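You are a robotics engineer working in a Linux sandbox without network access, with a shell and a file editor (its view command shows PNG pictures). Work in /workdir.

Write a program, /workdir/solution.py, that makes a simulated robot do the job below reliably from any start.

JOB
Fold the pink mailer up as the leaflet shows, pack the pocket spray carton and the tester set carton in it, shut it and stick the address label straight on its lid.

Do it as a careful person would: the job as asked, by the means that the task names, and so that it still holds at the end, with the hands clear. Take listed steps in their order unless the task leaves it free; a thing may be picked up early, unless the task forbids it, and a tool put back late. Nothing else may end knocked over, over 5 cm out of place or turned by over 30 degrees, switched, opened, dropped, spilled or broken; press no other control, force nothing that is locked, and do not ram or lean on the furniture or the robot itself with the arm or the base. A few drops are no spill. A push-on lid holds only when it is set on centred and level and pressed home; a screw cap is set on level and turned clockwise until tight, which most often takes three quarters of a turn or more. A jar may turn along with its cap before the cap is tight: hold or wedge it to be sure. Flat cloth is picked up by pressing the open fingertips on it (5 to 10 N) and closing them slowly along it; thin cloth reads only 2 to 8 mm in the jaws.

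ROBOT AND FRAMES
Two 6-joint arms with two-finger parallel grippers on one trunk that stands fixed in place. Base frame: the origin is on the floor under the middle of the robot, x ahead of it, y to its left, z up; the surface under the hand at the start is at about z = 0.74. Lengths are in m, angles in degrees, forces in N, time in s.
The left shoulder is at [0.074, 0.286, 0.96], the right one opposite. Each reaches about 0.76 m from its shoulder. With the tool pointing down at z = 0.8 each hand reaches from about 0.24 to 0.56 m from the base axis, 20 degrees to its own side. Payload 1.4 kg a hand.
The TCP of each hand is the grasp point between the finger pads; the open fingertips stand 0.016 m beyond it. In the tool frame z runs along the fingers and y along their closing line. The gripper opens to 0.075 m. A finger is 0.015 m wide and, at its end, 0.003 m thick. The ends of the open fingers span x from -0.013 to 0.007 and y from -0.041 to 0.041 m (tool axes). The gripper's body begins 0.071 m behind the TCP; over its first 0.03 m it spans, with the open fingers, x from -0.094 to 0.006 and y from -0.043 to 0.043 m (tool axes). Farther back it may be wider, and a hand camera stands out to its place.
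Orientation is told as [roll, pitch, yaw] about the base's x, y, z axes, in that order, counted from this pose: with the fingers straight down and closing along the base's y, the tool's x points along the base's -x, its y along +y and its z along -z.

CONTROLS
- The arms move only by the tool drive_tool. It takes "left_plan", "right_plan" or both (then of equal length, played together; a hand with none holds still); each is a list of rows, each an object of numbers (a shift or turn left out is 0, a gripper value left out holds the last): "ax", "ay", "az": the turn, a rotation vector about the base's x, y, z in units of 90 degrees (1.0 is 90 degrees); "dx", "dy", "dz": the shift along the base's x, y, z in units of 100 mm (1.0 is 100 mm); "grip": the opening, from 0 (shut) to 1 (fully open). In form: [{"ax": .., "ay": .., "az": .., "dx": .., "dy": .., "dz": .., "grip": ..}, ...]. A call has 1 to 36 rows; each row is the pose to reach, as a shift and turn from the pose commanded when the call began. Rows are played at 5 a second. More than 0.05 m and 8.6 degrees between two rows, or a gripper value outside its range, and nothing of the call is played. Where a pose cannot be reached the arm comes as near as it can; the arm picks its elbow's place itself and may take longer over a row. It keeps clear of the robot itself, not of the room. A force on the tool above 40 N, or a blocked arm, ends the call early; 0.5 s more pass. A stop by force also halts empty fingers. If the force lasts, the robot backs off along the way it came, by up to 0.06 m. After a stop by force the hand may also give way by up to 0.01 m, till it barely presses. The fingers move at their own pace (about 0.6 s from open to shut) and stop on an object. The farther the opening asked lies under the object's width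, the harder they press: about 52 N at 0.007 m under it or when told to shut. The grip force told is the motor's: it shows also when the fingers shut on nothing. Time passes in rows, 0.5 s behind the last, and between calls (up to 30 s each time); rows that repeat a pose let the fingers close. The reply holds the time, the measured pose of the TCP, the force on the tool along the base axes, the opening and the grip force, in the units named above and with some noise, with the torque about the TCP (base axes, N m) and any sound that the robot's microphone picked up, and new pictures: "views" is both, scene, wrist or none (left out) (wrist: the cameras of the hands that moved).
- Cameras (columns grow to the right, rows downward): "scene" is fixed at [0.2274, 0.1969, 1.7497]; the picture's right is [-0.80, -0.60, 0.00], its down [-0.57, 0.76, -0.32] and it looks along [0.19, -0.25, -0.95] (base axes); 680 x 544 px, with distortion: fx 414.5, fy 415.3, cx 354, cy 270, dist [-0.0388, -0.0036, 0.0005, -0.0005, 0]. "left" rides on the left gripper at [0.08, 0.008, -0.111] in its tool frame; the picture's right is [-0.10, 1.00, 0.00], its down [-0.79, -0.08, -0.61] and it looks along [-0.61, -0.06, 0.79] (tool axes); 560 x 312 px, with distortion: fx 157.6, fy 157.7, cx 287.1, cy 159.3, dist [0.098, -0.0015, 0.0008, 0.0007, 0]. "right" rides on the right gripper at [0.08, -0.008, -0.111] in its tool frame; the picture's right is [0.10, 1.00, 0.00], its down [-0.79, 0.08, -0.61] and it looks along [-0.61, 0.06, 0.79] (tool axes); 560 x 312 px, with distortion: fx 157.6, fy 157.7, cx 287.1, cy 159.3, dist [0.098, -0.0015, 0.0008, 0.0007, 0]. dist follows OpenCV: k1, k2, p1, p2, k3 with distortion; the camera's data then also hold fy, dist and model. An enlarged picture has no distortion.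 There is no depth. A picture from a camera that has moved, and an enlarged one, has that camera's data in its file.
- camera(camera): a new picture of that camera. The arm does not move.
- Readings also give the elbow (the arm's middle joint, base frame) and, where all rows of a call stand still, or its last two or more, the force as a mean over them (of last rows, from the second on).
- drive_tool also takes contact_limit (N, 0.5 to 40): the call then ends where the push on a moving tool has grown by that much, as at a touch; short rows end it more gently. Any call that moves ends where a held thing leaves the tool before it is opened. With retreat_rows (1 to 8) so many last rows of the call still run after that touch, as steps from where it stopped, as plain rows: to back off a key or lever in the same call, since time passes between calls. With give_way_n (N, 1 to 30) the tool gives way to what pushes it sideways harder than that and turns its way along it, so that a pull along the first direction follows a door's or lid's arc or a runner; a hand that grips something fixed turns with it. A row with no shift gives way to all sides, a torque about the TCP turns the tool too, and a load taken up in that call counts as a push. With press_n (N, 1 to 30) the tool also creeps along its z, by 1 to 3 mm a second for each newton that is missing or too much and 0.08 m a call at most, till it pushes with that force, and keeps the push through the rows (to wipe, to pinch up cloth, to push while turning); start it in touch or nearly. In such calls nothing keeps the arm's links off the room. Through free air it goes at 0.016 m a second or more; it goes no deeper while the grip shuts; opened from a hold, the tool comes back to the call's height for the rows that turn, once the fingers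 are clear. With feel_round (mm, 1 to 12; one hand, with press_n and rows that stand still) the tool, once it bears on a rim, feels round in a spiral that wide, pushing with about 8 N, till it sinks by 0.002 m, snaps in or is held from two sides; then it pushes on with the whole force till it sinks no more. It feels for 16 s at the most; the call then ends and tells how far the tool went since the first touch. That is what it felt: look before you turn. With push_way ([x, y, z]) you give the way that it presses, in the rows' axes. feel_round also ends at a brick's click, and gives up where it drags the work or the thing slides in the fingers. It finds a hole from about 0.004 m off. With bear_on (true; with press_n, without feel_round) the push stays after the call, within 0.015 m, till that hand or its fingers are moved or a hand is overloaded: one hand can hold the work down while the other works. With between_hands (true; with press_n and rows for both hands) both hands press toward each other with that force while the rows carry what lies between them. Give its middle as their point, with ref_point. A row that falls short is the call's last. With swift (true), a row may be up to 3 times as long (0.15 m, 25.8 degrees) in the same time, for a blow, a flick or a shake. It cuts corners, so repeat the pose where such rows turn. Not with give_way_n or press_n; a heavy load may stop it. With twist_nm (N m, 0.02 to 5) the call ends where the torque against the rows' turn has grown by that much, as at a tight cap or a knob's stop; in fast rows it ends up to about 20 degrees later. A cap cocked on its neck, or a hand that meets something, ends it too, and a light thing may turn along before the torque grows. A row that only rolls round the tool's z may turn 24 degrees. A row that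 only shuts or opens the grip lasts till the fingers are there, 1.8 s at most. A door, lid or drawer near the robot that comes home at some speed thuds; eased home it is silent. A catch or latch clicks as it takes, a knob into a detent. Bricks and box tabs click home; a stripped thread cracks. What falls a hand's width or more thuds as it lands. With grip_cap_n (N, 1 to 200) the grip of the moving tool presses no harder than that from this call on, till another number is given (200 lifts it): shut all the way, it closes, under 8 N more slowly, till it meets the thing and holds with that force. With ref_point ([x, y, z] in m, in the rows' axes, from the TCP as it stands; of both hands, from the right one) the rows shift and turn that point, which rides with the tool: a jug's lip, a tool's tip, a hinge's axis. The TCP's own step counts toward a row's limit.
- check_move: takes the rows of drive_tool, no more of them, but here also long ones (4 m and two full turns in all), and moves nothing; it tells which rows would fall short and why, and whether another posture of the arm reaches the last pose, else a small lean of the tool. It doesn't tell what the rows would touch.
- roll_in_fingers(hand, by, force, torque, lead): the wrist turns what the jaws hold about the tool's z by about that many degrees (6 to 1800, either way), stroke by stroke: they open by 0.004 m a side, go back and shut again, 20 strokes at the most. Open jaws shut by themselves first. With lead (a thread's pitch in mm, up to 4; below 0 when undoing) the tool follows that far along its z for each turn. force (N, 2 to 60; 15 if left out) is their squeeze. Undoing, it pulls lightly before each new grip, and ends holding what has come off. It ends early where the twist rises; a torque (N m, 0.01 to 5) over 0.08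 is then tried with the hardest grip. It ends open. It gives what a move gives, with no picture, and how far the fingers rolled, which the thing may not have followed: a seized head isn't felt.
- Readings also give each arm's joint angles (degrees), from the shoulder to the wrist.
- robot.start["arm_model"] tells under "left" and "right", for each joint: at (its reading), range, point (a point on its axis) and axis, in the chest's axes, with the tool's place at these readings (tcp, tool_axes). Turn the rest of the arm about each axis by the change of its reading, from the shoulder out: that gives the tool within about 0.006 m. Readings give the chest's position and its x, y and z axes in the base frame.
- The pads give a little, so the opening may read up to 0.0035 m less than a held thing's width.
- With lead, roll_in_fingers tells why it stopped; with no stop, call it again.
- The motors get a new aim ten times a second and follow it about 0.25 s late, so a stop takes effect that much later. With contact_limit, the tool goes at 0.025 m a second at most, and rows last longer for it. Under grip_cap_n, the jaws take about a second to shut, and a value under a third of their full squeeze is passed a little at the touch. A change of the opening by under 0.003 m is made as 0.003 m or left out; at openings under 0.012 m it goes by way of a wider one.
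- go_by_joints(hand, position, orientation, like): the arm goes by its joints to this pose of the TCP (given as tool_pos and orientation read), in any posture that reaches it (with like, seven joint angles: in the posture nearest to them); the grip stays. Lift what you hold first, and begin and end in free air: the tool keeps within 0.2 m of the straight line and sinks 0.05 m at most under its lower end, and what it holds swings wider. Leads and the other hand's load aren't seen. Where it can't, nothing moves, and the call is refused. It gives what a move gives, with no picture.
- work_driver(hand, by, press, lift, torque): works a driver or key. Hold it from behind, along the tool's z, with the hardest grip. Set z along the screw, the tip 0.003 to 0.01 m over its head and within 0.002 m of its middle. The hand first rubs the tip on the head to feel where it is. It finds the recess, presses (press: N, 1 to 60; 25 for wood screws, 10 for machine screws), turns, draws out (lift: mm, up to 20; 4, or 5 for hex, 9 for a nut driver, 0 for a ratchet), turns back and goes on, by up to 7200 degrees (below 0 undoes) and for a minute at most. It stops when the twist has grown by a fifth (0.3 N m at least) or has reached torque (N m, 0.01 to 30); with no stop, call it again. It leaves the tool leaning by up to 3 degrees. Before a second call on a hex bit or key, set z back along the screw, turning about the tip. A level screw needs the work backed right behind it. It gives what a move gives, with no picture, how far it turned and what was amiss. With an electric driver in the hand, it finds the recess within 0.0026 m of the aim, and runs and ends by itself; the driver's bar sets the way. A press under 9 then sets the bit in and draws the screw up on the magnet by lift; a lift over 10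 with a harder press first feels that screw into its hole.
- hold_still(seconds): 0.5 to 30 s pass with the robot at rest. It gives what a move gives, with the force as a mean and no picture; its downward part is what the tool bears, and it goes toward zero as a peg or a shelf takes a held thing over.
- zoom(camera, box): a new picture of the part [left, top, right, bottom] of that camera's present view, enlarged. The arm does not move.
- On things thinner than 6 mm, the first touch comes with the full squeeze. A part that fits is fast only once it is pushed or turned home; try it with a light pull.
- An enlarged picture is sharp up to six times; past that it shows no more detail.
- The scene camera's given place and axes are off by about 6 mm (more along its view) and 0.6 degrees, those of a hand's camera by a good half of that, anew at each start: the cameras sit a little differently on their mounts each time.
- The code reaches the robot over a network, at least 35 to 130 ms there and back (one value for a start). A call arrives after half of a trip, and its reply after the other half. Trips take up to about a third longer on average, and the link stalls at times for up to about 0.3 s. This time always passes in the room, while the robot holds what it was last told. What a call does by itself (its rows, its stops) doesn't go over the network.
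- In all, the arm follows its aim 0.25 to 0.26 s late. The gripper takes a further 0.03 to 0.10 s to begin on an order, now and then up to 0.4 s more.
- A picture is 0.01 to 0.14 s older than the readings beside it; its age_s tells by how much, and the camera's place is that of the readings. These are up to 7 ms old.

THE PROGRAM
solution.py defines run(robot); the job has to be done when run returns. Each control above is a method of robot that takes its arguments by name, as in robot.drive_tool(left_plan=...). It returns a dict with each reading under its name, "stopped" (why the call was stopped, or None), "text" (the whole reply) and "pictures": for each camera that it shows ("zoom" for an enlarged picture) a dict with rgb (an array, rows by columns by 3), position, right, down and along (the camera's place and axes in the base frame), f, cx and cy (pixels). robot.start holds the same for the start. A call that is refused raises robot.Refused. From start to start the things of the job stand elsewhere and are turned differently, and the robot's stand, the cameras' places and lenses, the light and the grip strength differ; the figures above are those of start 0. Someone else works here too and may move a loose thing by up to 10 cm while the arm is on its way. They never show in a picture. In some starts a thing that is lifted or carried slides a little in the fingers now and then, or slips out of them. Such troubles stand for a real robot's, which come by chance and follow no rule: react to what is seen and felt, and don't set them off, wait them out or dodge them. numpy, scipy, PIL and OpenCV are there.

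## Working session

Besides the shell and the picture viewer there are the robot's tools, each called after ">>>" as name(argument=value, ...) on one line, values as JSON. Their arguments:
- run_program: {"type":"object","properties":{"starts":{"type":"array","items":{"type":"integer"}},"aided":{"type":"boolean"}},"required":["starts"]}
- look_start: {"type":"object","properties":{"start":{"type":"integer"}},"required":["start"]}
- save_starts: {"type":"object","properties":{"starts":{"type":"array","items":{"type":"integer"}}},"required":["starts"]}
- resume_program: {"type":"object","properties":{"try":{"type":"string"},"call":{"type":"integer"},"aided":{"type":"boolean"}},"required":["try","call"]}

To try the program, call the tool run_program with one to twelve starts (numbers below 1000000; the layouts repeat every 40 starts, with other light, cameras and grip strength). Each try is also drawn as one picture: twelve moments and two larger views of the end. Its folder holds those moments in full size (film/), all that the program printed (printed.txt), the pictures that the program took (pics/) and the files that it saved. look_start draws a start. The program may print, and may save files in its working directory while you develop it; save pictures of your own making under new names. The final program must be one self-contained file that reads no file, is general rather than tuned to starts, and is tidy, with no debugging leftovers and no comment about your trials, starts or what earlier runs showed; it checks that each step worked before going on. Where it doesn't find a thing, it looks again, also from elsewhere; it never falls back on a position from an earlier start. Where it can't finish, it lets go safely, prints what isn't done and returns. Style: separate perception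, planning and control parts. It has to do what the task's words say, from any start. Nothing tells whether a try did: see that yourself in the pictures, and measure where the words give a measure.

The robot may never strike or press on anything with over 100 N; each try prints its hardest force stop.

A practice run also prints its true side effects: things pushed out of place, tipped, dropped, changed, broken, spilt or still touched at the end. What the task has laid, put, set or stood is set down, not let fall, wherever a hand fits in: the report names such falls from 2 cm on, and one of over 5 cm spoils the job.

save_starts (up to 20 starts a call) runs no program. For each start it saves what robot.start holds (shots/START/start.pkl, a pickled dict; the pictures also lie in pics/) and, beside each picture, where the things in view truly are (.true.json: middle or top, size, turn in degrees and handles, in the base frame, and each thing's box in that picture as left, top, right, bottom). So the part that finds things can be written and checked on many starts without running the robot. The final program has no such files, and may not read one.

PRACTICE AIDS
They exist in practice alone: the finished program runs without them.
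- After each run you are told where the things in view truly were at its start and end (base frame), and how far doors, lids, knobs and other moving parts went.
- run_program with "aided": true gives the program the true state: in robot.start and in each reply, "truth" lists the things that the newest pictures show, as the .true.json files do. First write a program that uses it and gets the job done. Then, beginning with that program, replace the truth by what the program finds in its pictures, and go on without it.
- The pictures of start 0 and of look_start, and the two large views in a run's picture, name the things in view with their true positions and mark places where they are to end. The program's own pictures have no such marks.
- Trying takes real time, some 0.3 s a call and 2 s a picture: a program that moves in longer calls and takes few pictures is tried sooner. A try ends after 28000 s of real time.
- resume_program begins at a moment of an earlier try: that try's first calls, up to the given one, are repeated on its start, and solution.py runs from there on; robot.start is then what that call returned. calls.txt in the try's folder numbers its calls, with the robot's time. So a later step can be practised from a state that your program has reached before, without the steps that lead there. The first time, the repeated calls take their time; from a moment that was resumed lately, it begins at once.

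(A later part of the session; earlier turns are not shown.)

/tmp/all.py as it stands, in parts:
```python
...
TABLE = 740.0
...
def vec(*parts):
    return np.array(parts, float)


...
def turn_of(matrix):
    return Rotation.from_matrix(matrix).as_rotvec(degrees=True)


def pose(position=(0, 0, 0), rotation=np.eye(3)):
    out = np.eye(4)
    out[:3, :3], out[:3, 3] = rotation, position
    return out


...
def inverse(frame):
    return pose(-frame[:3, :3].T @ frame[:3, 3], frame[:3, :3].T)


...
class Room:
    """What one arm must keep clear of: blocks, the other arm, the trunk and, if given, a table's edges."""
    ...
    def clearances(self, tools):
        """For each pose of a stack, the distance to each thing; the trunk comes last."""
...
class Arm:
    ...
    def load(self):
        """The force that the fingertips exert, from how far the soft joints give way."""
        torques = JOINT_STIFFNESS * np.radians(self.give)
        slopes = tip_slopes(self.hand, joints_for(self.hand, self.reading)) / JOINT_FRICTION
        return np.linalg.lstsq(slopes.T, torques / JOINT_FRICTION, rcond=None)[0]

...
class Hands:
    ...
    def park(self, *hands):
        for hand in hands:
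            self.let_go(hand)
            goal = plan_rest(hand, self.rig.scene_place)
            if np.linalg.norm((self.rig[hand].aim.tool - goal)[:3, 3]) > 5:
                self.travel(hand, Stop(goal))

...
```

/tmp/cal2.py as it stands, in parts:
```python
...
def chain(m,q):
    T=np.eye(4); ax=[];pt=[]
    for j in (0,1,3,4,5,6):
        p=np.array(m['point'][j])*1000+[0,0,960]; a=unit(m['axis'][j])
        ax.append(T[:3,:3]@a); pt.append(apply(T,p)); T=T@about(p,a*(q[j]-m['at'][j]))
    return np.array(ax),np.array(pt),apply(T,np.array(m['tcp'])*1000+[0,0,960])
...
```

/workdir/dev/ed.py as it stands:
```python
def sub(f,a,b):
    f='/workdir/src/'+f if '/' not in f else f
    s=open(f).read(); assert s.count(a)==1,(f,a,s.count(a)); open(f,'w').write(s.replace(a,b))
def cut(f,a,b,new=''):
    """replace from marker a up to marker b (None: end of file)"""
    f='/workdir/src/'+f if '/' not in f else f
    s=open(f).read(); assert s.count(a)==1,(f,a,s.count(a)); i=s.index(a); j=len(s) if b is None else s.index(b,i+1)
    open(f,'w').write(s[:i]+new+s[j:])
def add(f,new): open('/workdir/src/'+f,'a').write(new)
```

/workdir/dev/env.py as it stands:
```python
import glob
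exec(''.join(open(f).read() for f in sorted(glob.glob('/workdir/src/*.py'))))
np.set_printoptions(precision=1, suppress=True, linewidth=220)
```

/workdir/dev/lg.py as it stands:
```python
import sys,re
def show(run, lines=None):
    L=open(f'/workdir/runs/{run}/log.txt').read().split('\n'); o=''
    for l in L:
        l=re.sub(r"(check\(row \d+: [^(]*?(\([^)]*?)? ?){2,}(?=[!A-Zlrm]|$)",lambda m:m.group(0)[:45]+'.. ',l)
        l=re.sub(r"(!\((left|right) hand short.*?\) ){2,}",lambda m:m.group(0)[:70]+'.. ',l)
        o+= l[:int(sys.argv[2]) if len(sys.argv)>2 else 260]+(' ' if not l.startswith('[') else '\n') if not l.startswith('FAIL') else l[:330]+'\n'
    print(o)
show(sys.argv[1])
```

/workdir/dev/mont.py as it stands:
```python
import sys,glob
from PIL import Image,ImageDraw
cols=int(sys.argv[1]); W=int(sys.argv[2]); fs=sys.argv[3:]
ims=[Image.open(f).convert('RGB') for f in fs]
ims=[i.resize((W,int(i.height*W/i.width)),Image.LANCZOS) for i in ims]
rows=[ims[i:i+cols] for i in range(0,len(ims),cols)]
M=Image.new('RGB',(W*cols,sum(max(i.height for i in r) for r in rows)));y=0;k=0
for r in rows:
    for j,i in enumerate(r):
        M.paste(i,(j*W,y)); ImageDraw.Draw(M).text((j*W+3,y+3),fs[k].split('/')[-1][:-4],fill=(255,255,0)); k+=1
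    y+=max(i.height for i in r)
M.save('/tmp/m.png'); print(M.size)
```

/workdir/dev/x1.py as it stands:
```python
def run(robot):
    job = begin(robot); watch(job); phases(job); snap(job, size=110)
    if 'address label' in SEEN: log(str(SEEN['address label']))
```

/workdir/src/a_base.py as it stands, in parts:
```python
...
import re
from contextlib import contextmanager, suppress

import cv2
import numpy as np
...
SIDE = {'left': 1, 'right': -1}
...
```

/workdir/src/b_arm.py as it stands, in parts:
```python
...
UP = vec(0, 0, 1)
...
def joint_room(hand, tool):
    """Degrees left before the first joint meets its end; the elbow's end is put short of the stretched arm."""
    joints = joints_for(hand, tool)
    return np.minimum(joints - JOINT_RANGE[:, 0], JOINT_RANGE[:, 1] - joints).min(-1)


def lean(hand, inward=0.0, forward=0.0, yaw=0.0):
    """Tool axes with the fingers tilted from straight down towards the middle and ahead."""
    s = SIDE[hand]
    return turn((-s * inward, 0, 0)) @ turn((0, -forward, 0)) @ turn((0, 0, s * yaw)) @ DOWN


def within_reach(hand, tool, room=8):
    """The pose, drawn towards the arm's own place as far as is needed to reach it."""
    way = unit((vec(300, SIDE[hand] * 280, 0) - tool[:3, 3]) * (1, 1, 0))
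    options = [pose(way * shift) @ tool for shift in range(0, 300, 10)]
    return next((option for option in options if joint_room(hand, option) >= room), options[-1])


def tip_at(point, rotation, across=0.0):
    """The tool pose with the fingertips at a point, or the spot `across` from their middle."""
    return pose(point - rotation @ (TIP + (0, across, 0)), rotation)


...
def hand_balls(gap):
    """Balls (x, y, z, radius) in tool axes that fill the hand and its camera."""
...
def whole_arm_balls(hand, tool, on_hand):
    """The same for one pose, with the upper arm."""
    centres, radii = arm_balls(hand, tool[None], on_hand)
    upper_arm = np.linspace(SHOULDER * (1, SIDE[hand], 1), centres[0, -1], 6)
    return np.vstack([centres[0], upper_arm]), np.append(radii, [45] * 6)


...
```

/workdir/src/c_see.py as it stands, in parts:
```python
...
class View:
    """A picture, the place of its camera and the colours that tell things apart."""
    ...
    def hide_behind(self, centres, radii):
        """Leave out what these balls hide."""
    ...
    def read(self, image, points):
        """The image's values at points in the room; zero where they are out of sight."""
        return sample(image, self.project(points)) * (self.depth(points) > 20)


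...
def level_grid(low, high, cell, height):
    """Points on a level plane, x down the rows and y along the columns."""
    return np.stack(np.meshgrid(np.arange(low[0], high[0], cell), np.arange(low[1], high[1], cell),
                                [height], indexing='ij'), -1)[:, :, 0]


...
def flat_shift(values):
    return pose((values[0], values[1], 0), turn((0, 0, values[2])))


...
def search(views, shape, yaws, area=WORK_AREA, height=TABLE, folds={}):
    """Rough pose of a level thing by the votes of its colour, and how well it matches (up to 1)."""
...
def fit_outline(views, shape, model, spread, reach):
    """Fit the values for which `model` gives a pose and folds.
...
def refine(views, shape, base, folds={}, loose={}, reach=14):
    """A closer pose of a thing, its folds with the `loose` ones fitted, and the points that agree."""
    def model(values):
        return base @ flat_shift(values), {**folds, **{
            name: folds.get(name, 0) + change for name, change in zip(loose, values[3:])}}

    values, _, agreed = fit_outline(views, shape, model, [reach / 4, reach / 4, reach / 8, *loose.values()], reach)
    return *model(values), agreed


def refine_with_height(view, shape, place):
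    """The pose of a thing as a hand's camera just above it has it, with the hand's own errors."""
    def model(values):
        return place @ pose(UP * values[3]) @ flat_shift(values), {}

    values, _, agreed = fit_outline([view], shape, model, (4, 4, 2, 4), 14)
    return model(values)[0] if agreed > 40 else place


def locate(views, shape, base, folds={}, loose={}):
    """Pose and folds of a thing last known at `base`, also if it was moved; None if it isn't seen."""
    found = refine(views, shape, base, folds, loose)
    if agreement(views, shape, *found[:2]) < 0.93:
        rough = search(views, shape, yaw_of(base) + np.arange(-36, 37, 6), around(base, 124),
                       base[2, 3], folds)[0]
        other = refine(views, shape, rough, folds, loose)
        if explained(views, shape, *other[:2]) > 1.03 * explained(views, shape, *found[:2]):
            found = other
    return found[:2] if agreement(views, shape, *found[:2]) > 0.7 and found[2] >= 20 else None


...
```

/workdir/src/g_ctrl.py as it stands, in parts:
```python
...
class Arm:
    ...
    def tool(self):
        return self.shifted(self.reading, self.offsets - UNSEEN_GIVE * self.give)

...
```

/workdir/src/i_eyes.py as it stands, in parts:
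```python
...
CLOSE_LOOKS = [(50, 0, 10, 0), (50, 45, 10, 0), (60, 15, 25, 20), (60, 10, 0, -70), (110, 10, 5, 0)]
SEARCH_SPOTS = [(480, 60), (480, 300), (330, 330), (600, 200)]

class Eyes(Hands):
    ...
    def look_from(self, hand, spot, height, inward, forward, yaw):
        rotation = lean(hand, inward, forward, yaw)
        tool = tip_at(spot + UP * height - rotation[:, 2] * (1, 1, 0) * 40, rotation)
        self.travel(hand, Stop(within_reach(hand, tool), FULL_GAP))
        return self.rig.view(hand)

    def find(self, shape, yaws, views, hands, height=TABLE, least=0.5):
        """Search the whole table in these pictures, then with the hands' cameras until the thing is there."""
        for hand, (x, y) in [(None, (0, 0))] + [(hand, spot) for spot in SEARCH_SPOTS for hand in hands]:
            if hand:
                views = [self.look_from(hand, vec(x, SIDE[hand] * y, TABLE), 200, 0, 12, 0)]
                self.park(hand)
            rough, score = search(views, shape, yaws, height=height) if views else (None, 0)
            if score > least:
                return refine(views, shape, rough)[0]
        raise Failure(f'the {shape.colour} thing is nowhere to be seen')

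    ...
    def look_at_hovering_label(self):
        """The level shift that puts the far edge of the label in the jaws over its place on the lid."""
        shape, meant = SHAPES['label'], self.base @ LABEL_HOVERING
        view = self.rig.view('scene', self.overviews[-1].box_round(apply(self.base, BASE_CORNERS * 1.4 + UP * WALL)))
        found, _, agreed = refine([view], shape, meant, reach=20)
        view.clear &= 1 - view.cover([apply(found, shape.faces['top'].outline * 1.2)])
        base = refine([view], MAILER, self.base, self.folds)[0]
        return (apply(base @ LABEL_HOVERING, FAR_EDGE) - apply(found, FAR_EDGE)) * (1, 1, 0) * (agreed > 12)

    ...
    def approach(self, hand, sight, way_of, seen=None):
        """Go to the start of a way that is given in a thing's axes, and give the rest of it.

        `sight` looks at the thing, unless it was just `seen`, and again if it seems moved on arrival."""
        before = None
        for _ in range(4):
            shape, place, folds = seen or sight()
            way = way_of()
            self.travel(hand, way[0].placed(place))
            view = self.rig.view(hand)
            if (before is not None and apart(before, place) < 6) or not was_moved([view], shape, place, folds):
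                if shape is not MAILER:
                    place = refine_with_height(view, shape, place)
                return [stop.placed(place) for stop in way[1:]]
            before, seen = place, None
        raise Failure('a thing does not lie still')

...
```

```bash
cd /workdir && python - <<'E'
exec(open('/workdir/dev/ed.py').read())
cut('c_see.py','def refine_with_height(','def locate(','''def refine_with_height(view, shape, place, reach, unsure):
    """A closer pose of a thing whose height is `unsure` by some millimetres, and the points that agree."""
    def model(values):
        return pose(values[:3]) @ place @ flat_shift((0, 0, values[3])), {}

    values, _, agreed = fit_outline([view], shape, model, (reach / 3.5, reach / 3.5, unsure, 2), reach)
    return model(values)[0], agreed


''')
sub('i_eyes.py','found, _, agreed = refine([view], shape, meant, reach=20)','found, agreed = refine_with_height(view, shape, meant, 20, 1.5)')
sub('i_eyes.py','''                    place = refine_with_height(view, shape, place)
''','''                    closer, agreed = refine_with_height(view, shape, place, 14, 4)
                    place = closer if agreed > 40 else place
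''')
E
grep -n "reach=" src/*.py; cat > /tmp/cov.py <<'E'
exec(open('/workdir/dev/env.py').read())
import json
hand='right'
def cam(tool):
    R=np.stack([(0.10,1,0),(-0.79,0.08,-0.61),(-0.61,0.06,0.79)],1); f=tool@pose((80,-8,-111),Rotation.from_matrix(R).as_matrix())
    p=dict(rgb=np.zeros((312,560,3),np.uint8),right=f[:3,0],down=f[:3,1],along=f[:3,2],position=f[:3,3]/1000,f=157.6,cx=287,cy=159,dist=[0.098,0,0,0,0])
    v=View(p,np.ones(3)); v.hide_behind(*whole_arm_balls(hand,tool,hand_balls(75))); return v
for x,y,fw in [(480,60,12),(480,300,12),(330,330,12),(600,200,12),(270,330,0),(270,330,-12),(300,330,-12),(270,120,-12)]:
    rot=lean(hand,0,fw,0); t0=tip_at(vec(x,-y,TABLE)+UP*200-rot[:,2]*(1,1,0)*40,rot); t=within_reach(hand,t0); v=cam(t)
    print(x,y,fw,'moved',(t-t0)[:3,3],turn_of((t@inverse(t0))[:3,:3]),'room',joint_room(hand,t), Room(hand,hand_balls(75),[]).clearances(t[None]).min())
    g=level_grid((130,-520),(760,100),40,815)
    ok=v.read(v.clear,g)>0.9
    print('   x range seen at y=',[(int(g[0,j,1]),int(g[ok[:,j],j,0].min()),int(g[ok[:,j],j,0].max())) for j in (2,5,8,11) if ok[:,j].any()])
E
python /tmp/cov.py
```

```text
src/c_see.py:315:def refine(views, shape, base, folds={}, loose={}, reach=14):
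480 60 12 moved [-12.2 -15.8   0. ] [0. 0. 0.] room 8.664845669404905 168.08608956322325
   x range seen at y= [(-440, 530, 730), (-320, 450, 730), (-200, 410, 610), (-80, 410, 730)]
480 300 12 moved [0. 0. 0.] [0. 0. 0.] room 21.427920944241492 162.08993192753985
   x range seen at y= [(-440, 450, 610), (-320, 410, 730), (-200, 410, 730), (-80, 410, 690)]
330 330 12 moved [0. 0. 0.] [0. 0. 0.] room 29.07542658596219 93.07417253794057
   x range seen at y= [(-440, 290, 730), (-320, 250, 730), (-200, 250, 730), (-80, 250, 570)]
600 200 12 moved [-86.7 -24.    0. ] [0. 0. 0.] room 13.40378665623465 168.20833330575596
   x range seen at y= [(-440, 490, 730), (-320, 450, 610), (-200, 450, 730), (-80, 450, 650)]
270 330 0 moved [0. 0. 0.] [0. 0. 0.] room 18.050311651707815 82.45866745696716
   x range seen at y= [(-440, 210, 730), (-320, 170, 570), (-200, 170, 650), (-80, 170, 450)]
270 330 -12 moved [0. 0. 0.] [0. 0. 0.] room 8.617232468378162 121.38930933262623
   x range seen at y= [(-440, 170, 330), (-320, 170, 450), (-200, 170, 330), (-80, 170, 450)]
300 330 -12 moved [-17.1  67.9   0. ] [0. 0. 0.] room 8.003813118652516 133.18604497184606
   x range seen at y= [(-440, 210, 410), (-320, 170, 730), (-200, 170, 490), (-80, 170, 410)]
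270 120 -12 moved [  31.3 -288.3    0. ] [0. 0. 0.] room 6.26606600896379 156.15460423484194
   x range seen at y= [(-440, 210, 530), (-320, 170, 530), (-200, 170, 450), (-80, 210, 570)]
```

```bash
cd /workdir && grep -n "refine(" src/*.py | grep -v "^src/c_see.py:315" | cut -c1-150; sed -i 's/for x,y,fw in .*/for x,y,fw in [(270,330,0),(400,300,0),(330,100,0),(520,280,0),(480,80,0)]:/' /tmp/cov.py; python /tmp/cov.py; grep -n -A14 "^def within_reach" src/*.py
```

```text
src/c_see.py:336:    found = refine(views, shape, base, folds, loose)
src/c_see.py:340:        other = refine(views, shape, rough, folds, loose)
src/c_see.py:350:    found, _, agreed = refine(views, shape, base, folds)
src/c_see.py:381:        fits += [best, refine(views, MAILER, *best, loose)[:2]]
src/i_eyes.py:33:                return refine(views, shape, rough)[0]
src/i_eyes.py:166:        base = refine([view], MAILER, self.base, self.folds)[0]
src/i_eyes.py:177:                self.base = max((refine(views, MAILER, base, self.folds) for base in bases),
270 330 0 moved [0. 0. 0.] [0. 0. 0.] room 18.050311651707815 82.45866745696716
   x range seen at y= [(-440, 210, 730), (-320, 170, 570), (-200, 170, 650), (-80, 170, 450)]
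400 300 0 moved [0. 0. 0.] [0. 0. 0.] room 12.369245470782076 159.50502442983134
   x range seen at y= [(-440, 330, 530), (-320, 330, 690), (-200, 330, 730), (-80, 290, 570)]
330 100 0 moved [0. 0. 0.] [0. 0. 0.] room 13.553757201098833 156.49105218717517
   x range seen at y= [(-440, 370, 690), (-320, 290, 530), (-200, 250, 730), (-80, 250, 610)]
520 280 0 moved [-90.   0.   0.] [0. 0. 0.] room 8.455689068756712 164.01189126649075
   x range seen at y= [(-440, 370, 570), (-320, 370, 730), (-200, 330, 730), (-80, 330, 570)]
480 80 0 moved [-73.8 -81.6   0. ] [0. 0. 0.] room 8.534943840630064 163.31956055037887
   x range seen at y= [(-440, 370, 690), (-320, 330, 530), (-200, 330, 730), (-80, 330, 690)]
src/b_arm.py:69:def within_reach(hand, tool, room=8):
src/b_arm.py-70-    """The pose, drawn towards the arm's own place as far as is needed to reach it."""
src/b_arm.py-71-    way = unit((vec(300, SIDE[hand] * 280, 0) - tool[:3, 3]) * (1, 1, 0))
src/b_arm.py-72-    options = [pose(way * shift) @ tool for shift in range(0, 300, 10)]
src/b_arm.py-73-    return next((option for option in options if joint_room(hand, option) >= room), options[-1])
src/b_arm.py-74-
src/b_arm.py-75-
src/b_arm.py-76-def tip_at(point, rotation, across=0.0):
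src/b_arm.py-77-    """The tool pose with the fingertips at a point, or the spot `across` from their middle."""
src/b_arm.py-78-    return pose(point - rotation @ (TIP + (0, across, 0)), rotation)
src/b_arm.py-79-
src/b_arm.py-80-
src/b_arm.py-81-def tip_slopes(hand, joints):
src/b_arm.py-82-    """How the fingertips move with each joint, in metres per radian."""
src/b_arm.py-83-    tips = apply(tool_pose(hand, joints + np.eye(7, 6) * 0.01), TIP)
```

```bash
cd /workdir && python - <<'E'
exec(open('/workdir/dev/ed.py').read())
sub('i_eyes.py','SEARCH_SPOTS = [(480, 60), (480, 300), (330, 330), (600, 200)]','SEARCH_SPOTS = [(270, 330, 0), (380, 300, 6), (330, 100, 0), (500, 280, 12), (480, 60, 12)]')
sub('i_eyes.py','''        for hand, (x, y) in [(None, (0, 0))] + [(hand, spot) for spot in SEARCH_SPOTS for hand in hands]:
            if hand:
                views = [self.look_from(hand, vec(x, SIDE[hand] * y, TABLE), 200, 0, 12, 0)]
                self.park(hand)
            rough, score = search(views, shape, yaws, height=height) if views else (None, 0)
            if score > least:
                return refine(views, shape, rough)[0]
''','''        for views in chain([views] * bool(views), self.roam(hands)):
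            rough, score = search(views, shape, yaws, height=height)
            if score > least:
                return refine(views, shape, rough)[0]
''')
sub('i_eyes.py','''    def find(self, shape''','''    def roam(self, hands):
        """Pictures from all over the table, taken as they are asked for."""
        for x, y, forward in SEARCH_SPOTS:
            for hand in hands:
                view = self.look_from(hand, vec(x, SIDE[hand] * y, TABLE), 200, 0, forward, 0)
                self.park(hand)
                yield [view]

    def find(self, shape''')
sub('a_base.py','from contextlib import contextmanager, suppress\n','from contextlib import contextmanager, suppress\nfrom itertools import chain\n')
sub('c_see.py','def refine(views, shape, base, folds={}, loose={}, reach=14):','def refine(views, shape, base, folds={}, loose={}):')
sub('c_see.py','[reach / 4, reach / 4, reach / 8, *loose.values()], reach)','[3.5, 3.5, 1.75, *loose.values()], 14)')
E
python dev/mk.py dev/x1.py
```

```text
(no output)
```

>>> run_program(starts=[84,80,89,91,92,93], aided=true)

```text
start 84: the program ran to its end; ended at 1271 s after 583 calls; force stops 0; side effects: none; picture: runs/186_start84/film.png
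truly, at the start (base frame, m): pink mailer middle [0.289, 0.006, 0.741], turned -83.0 degrees; pocket spray carton middle [0.242, 0.289, 0.749], turned -132.0 degrees; pink mailer inside top [0.293, 0.006, 0.742], turned -83.0 degrees; tester set carton middle [0.52, 0.275, 0.748], turned 1.0 degrees; address label middle [0.23, -0.312, 0.815], turned -67.0 degrees; pink mailer right outer wall middle [0.303, -0.11, 0.741], turned to -0.0 degrees (shut 90.0, open 0.0); pink mailer right back ear middle [0.38, -0.09, 0.741], turned to 0.0 degrees (shut 90.0, open 0.0); pink mailer right wall top middle [0.307, -0.142, 0.741], turned to -0.0 degrees (shut 90.0, open 0.0); pink mailer right inner wall middle [0.311, -0.173, 0.741], turned to -0.0 degrees (shut 90.0, open 0.0); pink mailer right front ear middle [0.224, -0.11, 0.741], turned to -0.0 degrees (shut 90.0, open 0.0); pink mailer back wall middle [0.369, 0.016, 0.741], turned to -0.0 degrees (shut 90.0, open 0.0); pink mailer front wall middle [0.209, -0.004, 0.741], turned to 0.0 degrees (shut 90.0, open 0.0); pink mailer right lid wing middle [0.46, -0.072, 0.741], turned to 0.0 degrees (shut 90.0, open 0.0); pink mailer left inner wall middle [0.266, 0.184, 0.741], turned to 0.0 degrees (shut 90.0, open 0.0); pink mailer left wall top middle [0.27, 0.153, 0.741], turned to -0.0 degrees (shut 90.0, open 0.0); pink mailer left back ear middle [0.354, 0.121, 0.741], turned to 0.0 degrees (shut 90.0, open 0.0)
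truly, at the end (base frame, m): pink mailer middle [0.366, 0.0, 0.741], turned -82.0 degrees; address label middle [0.369, -0.018, 0.799], turned -82.0 degrees; label feeder middle [0.27, -0.295, 0.777], turned -67.0 degrees; pink mailer right wall top middle [0.378, -0.084, 0.8], turned to 94.5 degrees (shut 90.0, open 0.0)
truly, parts that move: pink mailer right outer wall turns from 90 (shut) to 0 (open) degrees: -0 at the start, -0.3 to 90.4 on the way, 89.6 at the end; pink mailer right back ear turns from 90 (shut) to 0 (open) degrees: 0 at the start, -3.6 to 137.4 on the way, 89.5 at the end; pink mailer right wall top turns from 90 (shut) to 0 (open) degrees: -0 at the start, -0.4 to 95 on the way, 94.5 at the end; pink mailer right inner wall turns from 90 (shut) to 0 (open) degrees: -0 at the start, -0 to 110 on the way, 84.8 at the end; pink mailer right front ear turns from 90 (shut) to 0 (open) degrees: -0 at the start, -10.6 to 143.1 on the way, 89.4 at the end; pink mailer back wall turns from 90 (shut) to 0 (open) degrees: -0 at the start, -0.2 to 137.7 on the way, 91.1 at the end; pink mailer front wall turns from 90 (shut) to 0 (open) degrees: 0 at the start, -0.1 to 141.3 on the way, 89.3 at the end; pink mailer right lid wing turns from 90 (shut) to 0 (open) degrees: 0 at the start, -0.2 to 162.5 on the way, 96.1 at the end
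END t=1270 i+85 i-95 t+94 t-84 sp(3,12,180)z11 te(3,7,-1)z29 la(18,0,0)z59

start 80: the program ran to its end; ended at 1276 s after 562 calls; force stops 1, the hardest at 40 N; side effects: none; picture: runs/186_start80/film.png
truly, at the start (base frame, m): pink mailer middle [0.38, -0.168, 0.741], turned 91.0 degrees; pocket spray carton middle [0.27, 0.19, 0.749], turned -132.0 degrees; pink mailer inside top [0.376, -0.168, 0.742], turned 91.0 degrees; tester set carton middle [0.451, 0.222, 0.748], turned 76.0 degrees; address label middle [0.459, -0.388, 0.815], turned -117.0 degrees; pink mailer back wall middle [0.299, -0.169, 0.741], turned to -0.0 degrees (shut 90.0, open 0.0); pink mailer lid middle [0.22, -0.17, 0.741], turned to -0.0 degrees (shut 90.0, open 0.0); pink mailer right back ear middle [0.3, -0.062, 0.741], turned to 0.0 degrees (shut 90.0, open 0.0); pink mailer right lid wing middle [0.218, -0.071, 0.741], turned to 0.0 degrees (shut 90.0, open 0.0); pink mailer left back ear middle [0.302, -0.275, 0.741], turned to 0.0 degrees (shut 90.0, open 0.0); pink mailer left lid wing middle [0.221, -0.268, 0.741], turned to 0.0 degrees (shut 90.0, open 0.0); pink mailer right outer wall middle [0.379, -0.051, 0.741], turned to -0.0 degrees (shut 90.0, open 0.0); pink mailer tuck flap middle [0.145, -0.171, 0.741], turned to -0.0 degrees (shut 90.0, open 0.0); pink mailer right inner wall middle [0.378, 0.012, 0.741], turned to -0.0 degrees (shut 90.0, open 0.0); pink mailer left outer wall middle [0.381, -0.284, 0.741], turned to -0.0 degrees (shut 90.0, open 0.0); pink mailer right wall top middle [0.378, -0.019, 0.741], turned to -0.0 degrees (shut 90.0, open 0.0)
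truly, at the end (base frame, m): address label middle [0.386, -0.042, 0.799], turned -94.0 degrees
truly, parts that move: pink mailer back wall turns from 90 (shut) to 0 (open) degrees: -0 at the start, -0.1 to 137.6 on the way, 91 at the end; pink mailer lid turns from 90 (shut) to 0 (open) degrees: -0 at the start, -13.6 to 91.5 on the way, 91.5 at the end; pink mailer right back ear turns from 90 (shut) to 0 (open) degrees: 0 at the start, -3.5 to 146.1 on the way, 89.5 at the end; pink mailer right lid wing turns from 90 (shut) to 0 (open) degrees: 0 at the start, -0.3 to 164.9 on the way, 97.7 at the end; pink mailer left back ear turns from 90 (shut) to 0 (open) degrees: 0 at the start, -3.5 to 142.6 on the way, 89.5 at the end; pink mailer left lid wing turns from 90 (shut) to 0 (open) degrees: 0 at the start, -1.3 to 165.4 on the way, 97.8 at the end; pink mailer right outer wall turns from 90 (shut) to 0 (open) degrees: -0 at the start, -0 to 90.4 on the way, 89.6 at the end; pink mailer tuck flap turns from 90 (shut) to 0 (open) degrees: -0 at the start, -2.5 to 115.3 on the way, 88.1 at the end
END t=1276 i+84 i-96 t+95 t-84 sp(-5,17,-179)z11 te(-5,13,1)z29 la(22,-1,0)z59

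start 89: the program ran to its end; ended at 1238 s after 603 calls; force stops 3, the hardest at 40 N; side effects: none; picture: runs/186_start89/film.png
truly, at the start (base frame, m): pink mailer middle [0.474, -0.018, 0.741], turned 76.0 degrees; pocket spray carton middle [0.376, 0.257, 0.749], turned 57.0 degrees; pink mailer inside top [0.47, -0.017, 0.742], turned 76.0 degrees; tester set carton middle [0.226, 0.242, 0.748], turned 61.0 degrees; address label middle [0.275, -0.26, 0.815], turned -78.0 degrees; label feeder middle [0.317, -0.251, 0.777], turned -78.0 degrees; pink mailer left lid wing middle [0.294, -0.074, 0.741], turned to 0.0 degrees (shut 90.0, open 0.0); pink mailer left back ear middle [0.371, -0.102, 0.741], turned to 0.0 degrees (shut 90.0, open 0.0); pink mailer right lid wing middle [0.343, 0.117, 0.741], turned to 0.0 degrees (shut 90.0, open 0.0); pink mailer left wall top middle [0.437, -0.162, 0.741], turned to -0.0 degrees (shut 90.0, open 0.0); pink mailer left inner wall middle [0.429, -0.193, 0.741], turned to -0.0 degrees (shut 90.0, open 0.0); pink mailer left outer wall middle [0.445, -0.131, 0.741], turned to -0.0 degrees (shut 90.0, open 0.0); pink mailer lid middle [0.319, 0.021, 0.741], turned to -0.0 degrees (shut 90.0, open 0.0); pink mailer tuck flap middle [0.246, 0.04, 0.741], turned to -0.0 degrees (shut 90.0, open 0.0); pink mailer back wall middle [0.395, 0.002, 0.741], turned to -0.0 degrees (shut 90.0, open 0.0); pink mailer right back ear middle [0.424, 0.104, 0.741], turned to 0.0 degrees (shut 90.0, open 0.0)
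truly, at the end (base frame, m): pink mailer middle [0.391, 0.02, 0.741], turned -92.0 degrees; address label middle [0.313, -0.288, 0.816], turned -48.0 degrees; label feeder middle [0.324, -0.251, 0.777], turned -76.0 degrees; pink mailer left wall top middle [0.394, 0.105, 0.8], turned to 83.7 degrees (shut 90.0, open 0.0); pink mailer left front ear middle [0.365, 0.106, 0.769], turned to 89.4 degrees (shut 90.0, open 0.0); pink mailer left outer wall middle [0.394, 0.108, 0.771], turned to 89.6 degrees (shut 90.0, open 0.0); pink mailer left inner wall middle [0.394, 0.101, 0.772], turned to 95.5 degrees (shut 90.0, open 0.0)
truly, parts that move: pink mailer left lid wing turns from 90 (shut) to 0 (open) degrees: 0 at the start, 0 to 166.2 on the way, 98.4 at the end; pink mailer left back ear turns from 90 (shut) to 0 (open) degrees: 0 at the start, -5.9 to 144.1 on the way, 89.5 at the end; pink mailer right lid wing turns from 90 (shut) to 0 (open) degrees: 0 at the start, 0 to 168.6 on the way, 99.8 at the end; pink mailer left wall top turns from 90 (shut) to 0 (open) degrees: -0 at the start, -0 to 98.6 on the way, 83.7 at the end; pink mailer left inner wall turns from 90 (shut) to 0 (open) degrees: -0 at the start, -0 to 109.4 on the way, 95.5 at the end; pink mailer left outer wall turns from 90 (shut) to 0 (open) degrees: -0 at the start, -0 to 89.9 on the way, 89.6 at the end; pink mailer lid turns from 90 (shut) to 0 (open) degrees: -0 at the start, -11.4 to 91.5 on the way, 91.5 at the end; pink mailer tuck flap turns from 90 (shut) to 0 (open) degrees: -0 at the start, -2.3 to 115.1 on the way, 88.1 at the end
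FAIL take_label: a hand was stopped on its way r<-0,-5,-0 w-90/98 w+90/100> la<2,-6,-0> MOVED la<2,-7,-0> !!STOP@540(stopped in row 14 (right hand): the force on the tool passed its limit) 
FAIL take_label: the label is still on the feeder CLEAR@540(a hand was stopped on its way) !!STOP@543(stopped in row 2 (right hand): the force on the tool passed its limit ) r<-0,-6,-0 w-90/98 w+90/100> la<-3,-8,-0> MOVED la<-3,-6,-0> 
FAIL take_label: a hand was stopped on its way CLEAR@569(the label is still on the feeder) r<-0,-5,-0 w-90/98 w+90/100> la<-3,-7,-1> MOVED la<-3,-7,-0> !!STOP@593(stopped in row 18 (right hand): the force on the tool passed its limit) 
GAVE UP in step 23: a hand was stopped on its way
END t=1238 i+84 i-96 t+95 t-84 sp(-5,17,-2)z11 te(-4,8,-0)z29 la(311,-67,44)z76

start 91: the program ran to its end; ended at 1359 s after 646 calls; force stops 0; side effects: none; picture: runs/186_start91/film.png
truly, at the start (base frame, m): pink mailer middle [0.407, -0.054, 0.741], turned 8.0 degrees; pocket spray carton middle [0.256, 0.326, 0.749], turned 38.0 degrees; pink mailer inside top [0.406, -0.05, 0.742], turned 8.0 degrees; tester set carton middle [0.409, 0.368, 0.748], turned -105.0 degrees; address label middle [0.333, -0.275, 0.815], turned -90.0 degrees; pink mailer left wall top middle [0.26, -0.076, 0.741], turned to -0.0 degrees (shut 90.0, open 0.0); pink mailer left outer wall middle [0.292, -0.071, 0.741], turned to -0.0 degrees (shut 90.0, open 0.0); pink mailer left inner wall middle [0.229, -0.08, 0.741], turned to -0.0 degrees (shut 90.0, open 0.0); pink mailer left back ear middle [0.29, 0.009, 0.741], turned to 0.0 degrees (shut 90.0, open 0.0); pink mailer left front ear middle [0.313, -0.148, 0.741], turned to -0.0 degrees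 (shut 90.0, open 0.0); pink mailer back wall middle [0.395, 0.026, 0.741], turned to -0.0 degrees (shut 90.0, open 0.0); pink mailer left lid wing middle [0.286, 0.09, 0.741], turned to 0.0 degrees (shut 90.0, open 0.0); pink mailer front wall middle [0.419, -0.133, 0.741], turned to -0.0 degrees (shut 90.0, open 0.0); pink mailer lid middle [0.384, 0.104, 0.741], turned to -0.0 degrees (shut 90.0, open 0.0); label feeder middle [0.376, -0.275, 0.777], turned -90.0 degrees; pink mailer tuck flap middle [0.373, 0.179, 0.741], turned to -0.0 degrees (shut 90.0, open 0.0)
truly, at the end (base frame, m): pink mailer middle [0.394, 0.014, 0.741], turned -90.0 degrees; address label middle [0.398, -0.008, 0.799], turned -90.0 degrees; label feeder middle [0.376, -0.275, 0.777], turned -90.0 degrees; pink mailer left wall top middle [0.393, 0.098, 0.8], turned to 94.7 degrees (shut 90.0, open 0.0)
truly, parts that move: pink mailer left wall top turns from 90 (shut) to 0 (open) degrees: -0 at the start, -0 to 96.8 on the way, 94.7 at the end; pink mailer left outer wall turns from 90 (shut) to 0 (open) degrees: -0 at the start, -0 to 89.9 on the way, 89.6 at the end; pink mailer left inner wall turns from 90 (shut) to 0 (open) degrees: -0 at the start, -0 to 109.9 on the way, 84.6 at the end; pink mailer left back ear turns from 90 (shut) to 0 (open) degrees: 0 at the start, -14.4 to 147.4 on the way, 89.5 at the end; pink mailer left front ear turns from 90 (shut) to 0 (open) degrees: -0 at the start, -10 to 152 on the way, 89.4 at the end; pink mailer back wall turns from 90 (shut) to 0 (open) degrees: -0 at the start, -0.1 to 143.1 on the way, 91 at the end; pink mailer left lid wing turns from 90 (shut) to 0 (open) degrees: 0 at the start, 0 to 169.2 on the way, 100.1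 at the end; pink mailer front wall turns from 90 (shut) to 0 (open) degrees: -0 at the start, -0 to 141 on the way, 89.4 at the end
END t=1358 i+86 i-85 t-95 sp(13,17,-2)z11 te(11,-3,-178)z29 la(22,4,-0)z59

start 92: the program ran to its end; ended at 1156 s after 541 calls; force stops 0; side effects: none; picture: runs/186_start92/film.png
truly, at the start (base frame, m): pink mailer middle [0.447, 0.026, 0.741], turned -68.0 degrees; pocket spray carton middle [0.4, 0.293, 0.749], turned 7.0 degrees; pink mailer inside top [0.451, 0.027, 0.742], turned -68.0 degrees; tester set carton middle [0.5, 0.311, 0.748], turned -100.0 degrees; address label middle [0.526, -0.339, 0.815], turned -74.0 degrees; pink mailer front wall middle [0.372, -0.004, 0.741], turned to 0.0 degrees (shut 90.0, open 0.0); pink mailer right front ear middle [0.413, -0.102, 0.741], turned to -0.0 degrees (shut 90.0, open 0.0); pink mailer left inner wall middle [0.38, 0.193, 0.741], turned to -0.0 degrees (shut 90.0, open 0.0); pink mailer left wall top middle [0.392, 0.164, 0.741], turned to -0.0 degrees (shut 90.0, open 0.0); pink mailer left outer wall middle [0.404, 0.134, 0.741], turned to -0.0 degrees (shut 90.0, open 0.0); pink mailer right outer wall middle [0.49, -0.083, 0.741], turned to -0.0 degrees (shut 90.0, open 0.0); pink mailer left front ear middle [0.334, 0.096, 0.741], turned to -0.0 degrees (shut 90.0, open 0.0); pink mailer right wall top middle [0.502, -0.112, 0.741], turned to -0.0 degrees (shut 90.0, open 0.0); pink mailer left back ear middle [0.481, 0.154, 0.741], turned to 0.0 degrees (shut 90.0, open 0.0); pink mailer right inner wall middle [0.513, -0.141, 0.741], turned to -0.0 degrees (shut 90.0, open 0.0); pink mailer back wall middle [0.522, 0.056, 0.741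], turned to -0.0 degrees (shut 90.0, open 0.0)
truly, at the end (base frame, m): address label middle [0.402, -0.023, 0.799], turned -92.0 degrees; label feeder middle [0.568, -0.328, 0.777], turned -74.0 degrees
truly, parts that move: pink mailer front wall turns from 90 (shut) to 0 (open) degrees: 0 at the start, 0 to 142.4 on the way, 89.4 at the end; pink mailer right front ear turns from 90 (shut) to 0 (open) degrees: -0 at the start, -12.8 to 144.1 on the way, 89.4 at the end; pink mailer left inner wall turns from 90 (shut) to 0 (open) degrees: -0 at the start, -0 to 108.8 on the way, 95.5 at the end; pink mailer left wall top turns from 90 (shut) to 0 (open) degrees: -0 at the start, -0.1 to 99.1 on the way, 83.8 at the end; pink mailer left outer wall turns from 90 (shut) to 0 (open) degrees: -0 at the start, -0.4 to 90.4 on the way, 89.6 at the end; pink mailer right outer wall turns from 90 (shut) to 0 (open) degrees: -0 at the start, -0 to 90.1 on the way, 89.6 at the end; pink mailer left front ear turns from 90 (shut) to 0 (open) degrees: -0 at the start, -12.8 to 137.3 on the way, 89.4 at the end; pink mailer right wall top turns from 90 (shut) to 0 (open) degrees: -0 at the start, -0 to 95.4 on the way, 95.2 at the end
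END t=1155 i+84 i-96 t+95 t-84 sp(-1,16,0)z11 te(-2,5,179)z29 la(20,3,0)z59

start 93: the program ran to its end; ended at 1129 s after 518 calls; force stops 0; side effects: none; picture: runs/186_start93/film.png
truly, at the start (base frame, m): pink mailer middle [0.424, -0.044, 0.741], turned 36.0 degrees; pocket spray carton middle [0.455, 0.36, 0.749], turned 97.0 degrees; pink mailer inside top [0.422, -0.041, 0.742], turned 36.0 degrees; tester set carton middle [0.633, 0.167, 0.748], turned 99.0 degrees; address label middle [0.468, -0.279, 0.815], turned -56.0 degrees; pink mailer tuck flap middle [0.285, 0.146, 0.741], turned to -0.0 degrees (shut 90.0, open 0.0); pink mailer lid middle [0.33, 0.085, 0.741], turned to -0.0 degrees (shut 90.0, open 0.0); pink mailer right lid wing middle [0.409, 0.144, 0.741], turned to 0.0 degrees (shut 90.0, open 0.0); pink mailer left lid wing middle [0.25, 0.027, 0.741], turned to 0.0 degrees (shut 90.0, open 0.0); pink mailer back wall middle [0.376, 0.021, 0.741], turned to -0.0 degrees (shut 90.0, open 0.0); pink mailer left wall top middle [0.304, -0.132, 0.741], turned to -0.0 degrees (shut 90.0, open 0.0); pink mailer left inner wall middle [0.279, -0.15, 0.741], turned to -0.0 degrees (shut 90.0, open 0.0); pink mailer left outer wall middle [0.33, -0.113, 0.741], turned to -0.0 degrees (shut 90.0, open 0.0); pink mailer right back ear middle [0.463, 0.083, 0.741], turned to 0.0 degrees (shut 90.0, open 0.0); pink mailer left front ear middle [0.385, -0.17, 0.741], turned to -0.0 degrees (shut 90.0, open 0.0); pink mailer left back ear middle [0.292, -0.043, 0.741], turned to 0.0 degrees (shut 90.0, open 0.0)
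truly, at the end (base frame, m): pink mailer middle [0.374, -0.017, 0.741], turned -84.0 degrees; address label middle [0.377, -0.037, 0.799], turned -83.0 degrees; label feeder middle [0.504, -0.255, 0.777], turned -56.0 degrees; pink mailer right wall top middle [0.384, -0.101, 0.8], turned to 94.0 degrees (shut 90.0, open 0.0); pink mailer right front ear middle [0.355, -0.105, 0.769], turned to 89.4 degrees (shut 90.0, open 0.0); pink mailer right outer wall middle [0.384, -0.104, 0.771], turned to 89.6 degrees (shut 90.0, open 0.0); pink mailer right inner wall middle [0.383, -0.098, 0.771], turned to 85.3 degrees (shut 90.0, open 0.0); pink mailer right lid wing middle [0.383, -0.091, 0.776], turned to 98.6 degrees (shut 90.0, open 0.0)
truly, parts that move: pink mailer tuck flap turns from 90 (shut) to 0 (open) degrees: -0 at the start, -6.3 to 114.9 on the way, 88.1 at the end; pink mailer lid turns from 90 (shut) to 0 (open) degrees: -0 at the start, -13.8 to 91.5 on the way, 91.5 at the end; pink mailer right lid wing turns from 90 (shut) to 0 (open) degrees: 0 at the start, 0 to 166.4 on the way, 98.6 at the end; pink mailer left lid wing turns from 90 (shut) to 0 (open) degrees: 0 at the start, -0.7 to 170.1 on the way, 101 at the end; pink mailer back wall turns from 90 (shut) to 0 (open) degrees: -0 at the start, -0.1 to 136.6 on the way, 91 at the end; pink mailer left wall top turns from 90 (shut) to 0 (open) degrees: -0 at the start, -0.3 to 99.6 on the way, 85.3 at the end; pink mailer left inner wall turns from 90 (shut) to 0 (open) degrees: -0 at the start, -0.2 to 110.8 on the way, 93.9 at the end; pink mailer left outer wall turns from 90 (shut) to 0 (open) degrees: -0 at the start, -0 to 90.3 on the way, 89.5 at the end
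END t=1128 i+85 t-85 sp(-2,12,1)z11 te(2,6,-179)z29 la(20,1,1)z59
```

```bash
cd /workdir && grep -h STOP runs/186_start80/log.txt | cut -c1-400; python dev/lg.py 186_start89 200 | head -4; ls runs/186_start89/pics | grep png | awk -F_ '$1>555 && $1<600' | tr '\n' ' '; sed -n 131,160p src/f_places.py; sed -n 1,154p src/b_arm.py | grep -n "" | sed -n 84,154p | cut -d: -f2-; python - <<'E'
import pickle
S=pickle.load(open('/workdir/runs/186_start89/s22.pkl','rb')); print(S['grip'],S['call'],S['job']['places'],S['arms']['right']['offsets'],S['arms']['right']['mount'])
E
```

```text
lay_out_blank(414,-42,4) !!STOP@66(stopped in row 5 (left hand): the force on the tool passed its limit a) 
calibrate  put_aside spray la<4,0,1> sp<-1,2,1> te<-2,1,0> la<4,0,1> sp<-2,8,-0> MOVED sp<-1,9,0> sp<-9,2,1>  lay_out_blank(414,42,13)  calibrate  [s3 118]
raise_back_wall r<-4,1,0> l<-2,1,-0> m<0,0,0 B80/80> B=80 L=3 [s4 151]
raise_front_wall l<2,-1,-0> r<-3,3,0> m<0,1,-1 F87/86> B=78 F=86 fe+=-4 fe-=-4 [s5 191]
bring l front(435,60,-90) l<1,-1,-1> B=75 [s6 205]
556_right.png 557_scene.png 560_right.png 563_right.png 564_scene.png 567_right.png 570_right.png 572_zoom.png 580_right.png 581_scene.png 584_right.png 587_right.png 590_right.png 591_scene.png 594_right.png 597_right.png     for cost, grip in sorted(options, key=lambda option: option[0])[:8]:
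        stage = Stage(LID_AWAY, SHUT, {'right': [stop.placed(LABEL_SPOT) for stop in grip.lay_way()]})
        rated.append((grip, cost + sum(stage.costs(bases, table, {'label': label}).values())))
    return rated


def plan_finish(table, label):
    """Which hand shuts the lid and how the label is gripped, so that one place suits both."""
    bases = candidate_places(LID_AWAY)
    shutting = {hand: lid_stage(hand).rating(bases, table, {'label': label}) + 2 * (hand == 'right')
                for hand in HANDS}
    options = [((shutting[hand] + costs).min(), hand, grip)
               for grip, costs in plan_label(table, label, bases) for hand in HANDS]
    return min(options, key=lambda option: option[0])[1:]


def plan_slide(stage, start, goal, table, places):
    """Poses on a way over the table from start to goal that keeps the stage clear of things."""
    swing = wrap(yaw_of(goal) - yaw_of(start))
    count = int(max(abs(swing) / 8, np.linalg.norm((goal - start)[:2, 3]) / 20)) + 7
    parts = np.linspace(0, 1, count)
    yaws = yaw_of(start) + swing * np.interp(range(count), (2, count - 3), (0, 1))
    line = start[:2, 3] + parts[:, None] * (goal - start)[:2, 3]
    asides = level_grid((-135, -135), (136, 136), 15, 0).reshape(-1, 3)[:, :2]
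    moves = (np.linalg.norm(asides[:, None] - asides, axis=2) / 16) ** 2
    total, came_from = np.where(asides.any(1), np.inf, 0), []
    for place, yaw in zip(line[1:], yaws[1:]):
        bases = np.repeat(flat_pose(*place, yaw)[None], len(asides), 0)
        bases[:, :2, 3] += asides
        came_from.append((total + moves).argmin(1))
    return (tips[:6] - tips[6]).T / np.radians(0.01) / 1000


def within_range(joints, room=3):
    return np.clip(joints, JOINT_RANGE[:, 0] + room, JOINT_RANGE[:, 1] - room)


def nearest_in_range(hand, joints):
    """Joint angles within their range that keep the fingertips in place and turn the tool least."""
    goal, found = tool_pose(hand, joints), within_range(joints)
    for _ in range(6 * (found != joints).any()):
        errors = np.array([np.append(apply(tool, TIP) - apply(goal, TIP), turn_of(tool[:3, :3] @ goal[:3, :3].T) / 5)
                           for tool in tool_pose(hand, found + np.eye(7, 6) * 0.01)])
        slopes = (errors[:6] - errors[6]).T / 0.01
        pushed_out = within_range(found + np.sign(joints - found) * 0.1) == found
        step = np.linalg.solve(slopes.T @ slopes + np.diag(0.01 + 1e6 * pushed_out * (found != joints)),
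                               -slopes.T @ errors[6])
        found = within_range(found + np.clip(step, -10, 10))
    return found


def hand_balls(gap):
    """Balls (x, y, z, radius) in tool axes that fill the hand and its camera."""
    finger = [(1, 12, 5.5), (-3, 0, 8), (-4, -15, 11), (-22, -16, 10), (-8, -36, 14),
              (-36, -36, 14), (-9, -55, 16), (-42, -55, 16), (-78, -55, 15)]
    wide = max(43, gap / 2 + 28) - 15
    return np.array(
        [(x, s * (gap / 2 + radius * (0.4 - z / 110)), z, radius)
         for x, z, radius in finger for s in (1, -1)]
        + [(x, y, -73, 16) for x in (-80, -56, -32, -8) for y in (-wide, 0, wide)]
        + [(-44, 0, -105, 31), (-44, 0, -132, 31), (*WRIST, 46),
           (25, 0, -100, 12), (55, 0, -112, 12), (85, 0, -118, 24)])


def arm_balls(hand, tools, on_hand):
    """For a stack of tool poses, the centres and radii of balls that fill hand and forearm."""
    knee, end, motor, _ = arm_places(hand, joints_for(hand, tools))
    forearm = end[:, None] + (knee - end)[:, None] * np.linspace(0, 1, 6)[:, None]
    return (np.concatenate([apply(tools, on_hand[:, :3]), motor[:, None], forearm], 1),
            np.append(on_hand[:, 3], [35] + [42] * 6))


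def whole_arm_balls(hand, tool, on_hand):
    """The same for one pose, with the upper arm."""
    centres, radii = arm_balls(hand, tool[None], on_hand)
    upper_arm = np.linspace(SHOULDER * (1, SIDE[hand], 1), centres[0, -1], 6)
    return np.vstack([centres[0], upper_arm]), np.append(radii, [45] * 6)


class Stop:
    """A point on a hand's way: pose, opening, the force to exert, speed to it and rest there."""

    def __init__(self, tool=None, gap=None, push=(0, 0, 0), speed=120.0, rest=0.0):
        self.tool, self.gap, self.push = tool, gap, np.asarray(push, float)
        self.speed, self.rest = speed, rest

    def but(self, **changes):
        return Stop(**{**vars(self), **changes})

    def placed(self, frame):
        return self.but(tool=frame @ self.tool, push=frame[:3, :3] @ self.push)

    def moved(self, shift, **changes):
        return self.but(tool=pose(shift) @ self.tool, **changes)
(70, -15, -1) 522 {'label': array([[ 2.10763495e-01,  9.77537083e-01,  0.00000000e+00,
         2.71513583e+02],
       [-9.77537083e-01,  2.10763495e-01,  0.00000000e+00,
        -2.63959939e+02],
       [ 0.00000000e+00,  0.00000000e+00,  1.00000000e+00,
         8.15000000e+02],
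       [ 0.00000000e+00,  0.00000000e+00,  0.00000000e+00,
         1.00000000e+00]])} [-0.18760709 -0.3120378   0.05615309  1.55401549 -0.51432794  1.41745663] [-0.04088886 -1.99552998 10.05367324 -0.02861838  0.14317294 -0.42446007]
```

```bash
cd /workdir && python dev/mont.py 3 450 runs/186_start89/pics/{564_scene,567_right,570_right,572_zoom,587_right,590_right}.png; grep -n "^53[5-9]\|^54[0-3]" runs/186_start89/calls.txt | cut -c1-330; sed -n 1,114p src/e_plan.py | grep -n -i -A12 "STAND\b\|TRUNK\|^class Room" | head -90
```

```text
(1350, 720)
535:535 1120.9 s drive_tool
536:536 1121.0 s camera
537:537 1121.7 s check_move
538:538 1126.7 s drive_tool
539:539 1126.8 s camera
540:540 1130.4 s drive_tool
541:541 1130.5 s zoom
542:542 1131.5 s drive_tool
543:543 1132.6 s drive_tool
25:class Trunk(Block):
26:    """The robot's stand and shoulders, with the gap that it keeps from them."""
27-
28-    def distance(self, points):
29-        shoulder = np.linalg.norm(abs(points) - (41, 300, 964), axis=-1) - 78
30-        return np.minimum(super().distance(points), shoulder)
31-
32-
33-TABLE_TOP = Block(pose((500, 0, TABLE - 200)), (3000, 3000, 400))
34:TRUNK = Trunk(pose((0, 0, 660)), (320, 1200, 390))
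35-
36-
37-def mailer_blocks(base, folds):
38-    blocks = []
39-    for name, frame in panel_frames(base, folds).items():
40-        low, high = PANELS[name].outline.min(0), PANELS[name].outline.max(0)
41-        blocks.append(Block(frame @ pose((low + high) / 2), high - low + UP * CARD))
42-    return blocks
43-
44-
45-def thing_block(name, place):
46-    """A carton's block, or for the label that of its feeder."""
--
52:class Room:
53:    """What one arm must keep clear of: blocks, the other arm, the trunk and, if given, a table's edges."""
54-
55-    def __init__(self, hand, on_hand, blocks, other=None, table=None):
56-        self.hand, self.blocks, self.other, self.table = hand, blocks, other, table
57-        self.on_hand = np.vstack([GUARD_BALL, on_hand])
58-
59-    def clearances(self, tools):
60:        """For each pose of a stack, the distance to each thing; the trunk comes last."""
61-        centres, radii = arm_balls(self.hand, tools, self.on_hand)
62-        found = [(block.distance(centres[:, 1:]) - radii[1:]).min(1) for block in self.blocks]
63-        if self.other:
64-            spans = np.linalg.norm(centres[:, :, None] - self.other[0][0], axis=-1)
65-            found.append((spans - radii[:, None] - self.other[1]).min((1, 2)))
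66-        if self.table:
67-            found.append(self.table.inset(apply(tools, TIP)) / 2)
68:        found.append((TRUNK.distance(centres) - radii).min(1))
69-        return np.stack(found, 1)
70-
71-
72-def by_joints(hand, corners):
73-    """Tool poses close together on straight lines in joint space through the corners."""
74-    joints = [corners[0]]
75-    for start, end in zip(corners, corners[1:]):
76-        tips = apply(tool_pose(hand, [start, end]), TIP)
77-        count = int(max(abs(end - start).max() / 6.5, np.linalg.norm(tips[1] - tips[0]) / 32)) + 1
78-        joints += list(np.linspace(start, end, count + 1)[1:])
79-    return tool_pose(hand, joints)
80-
```

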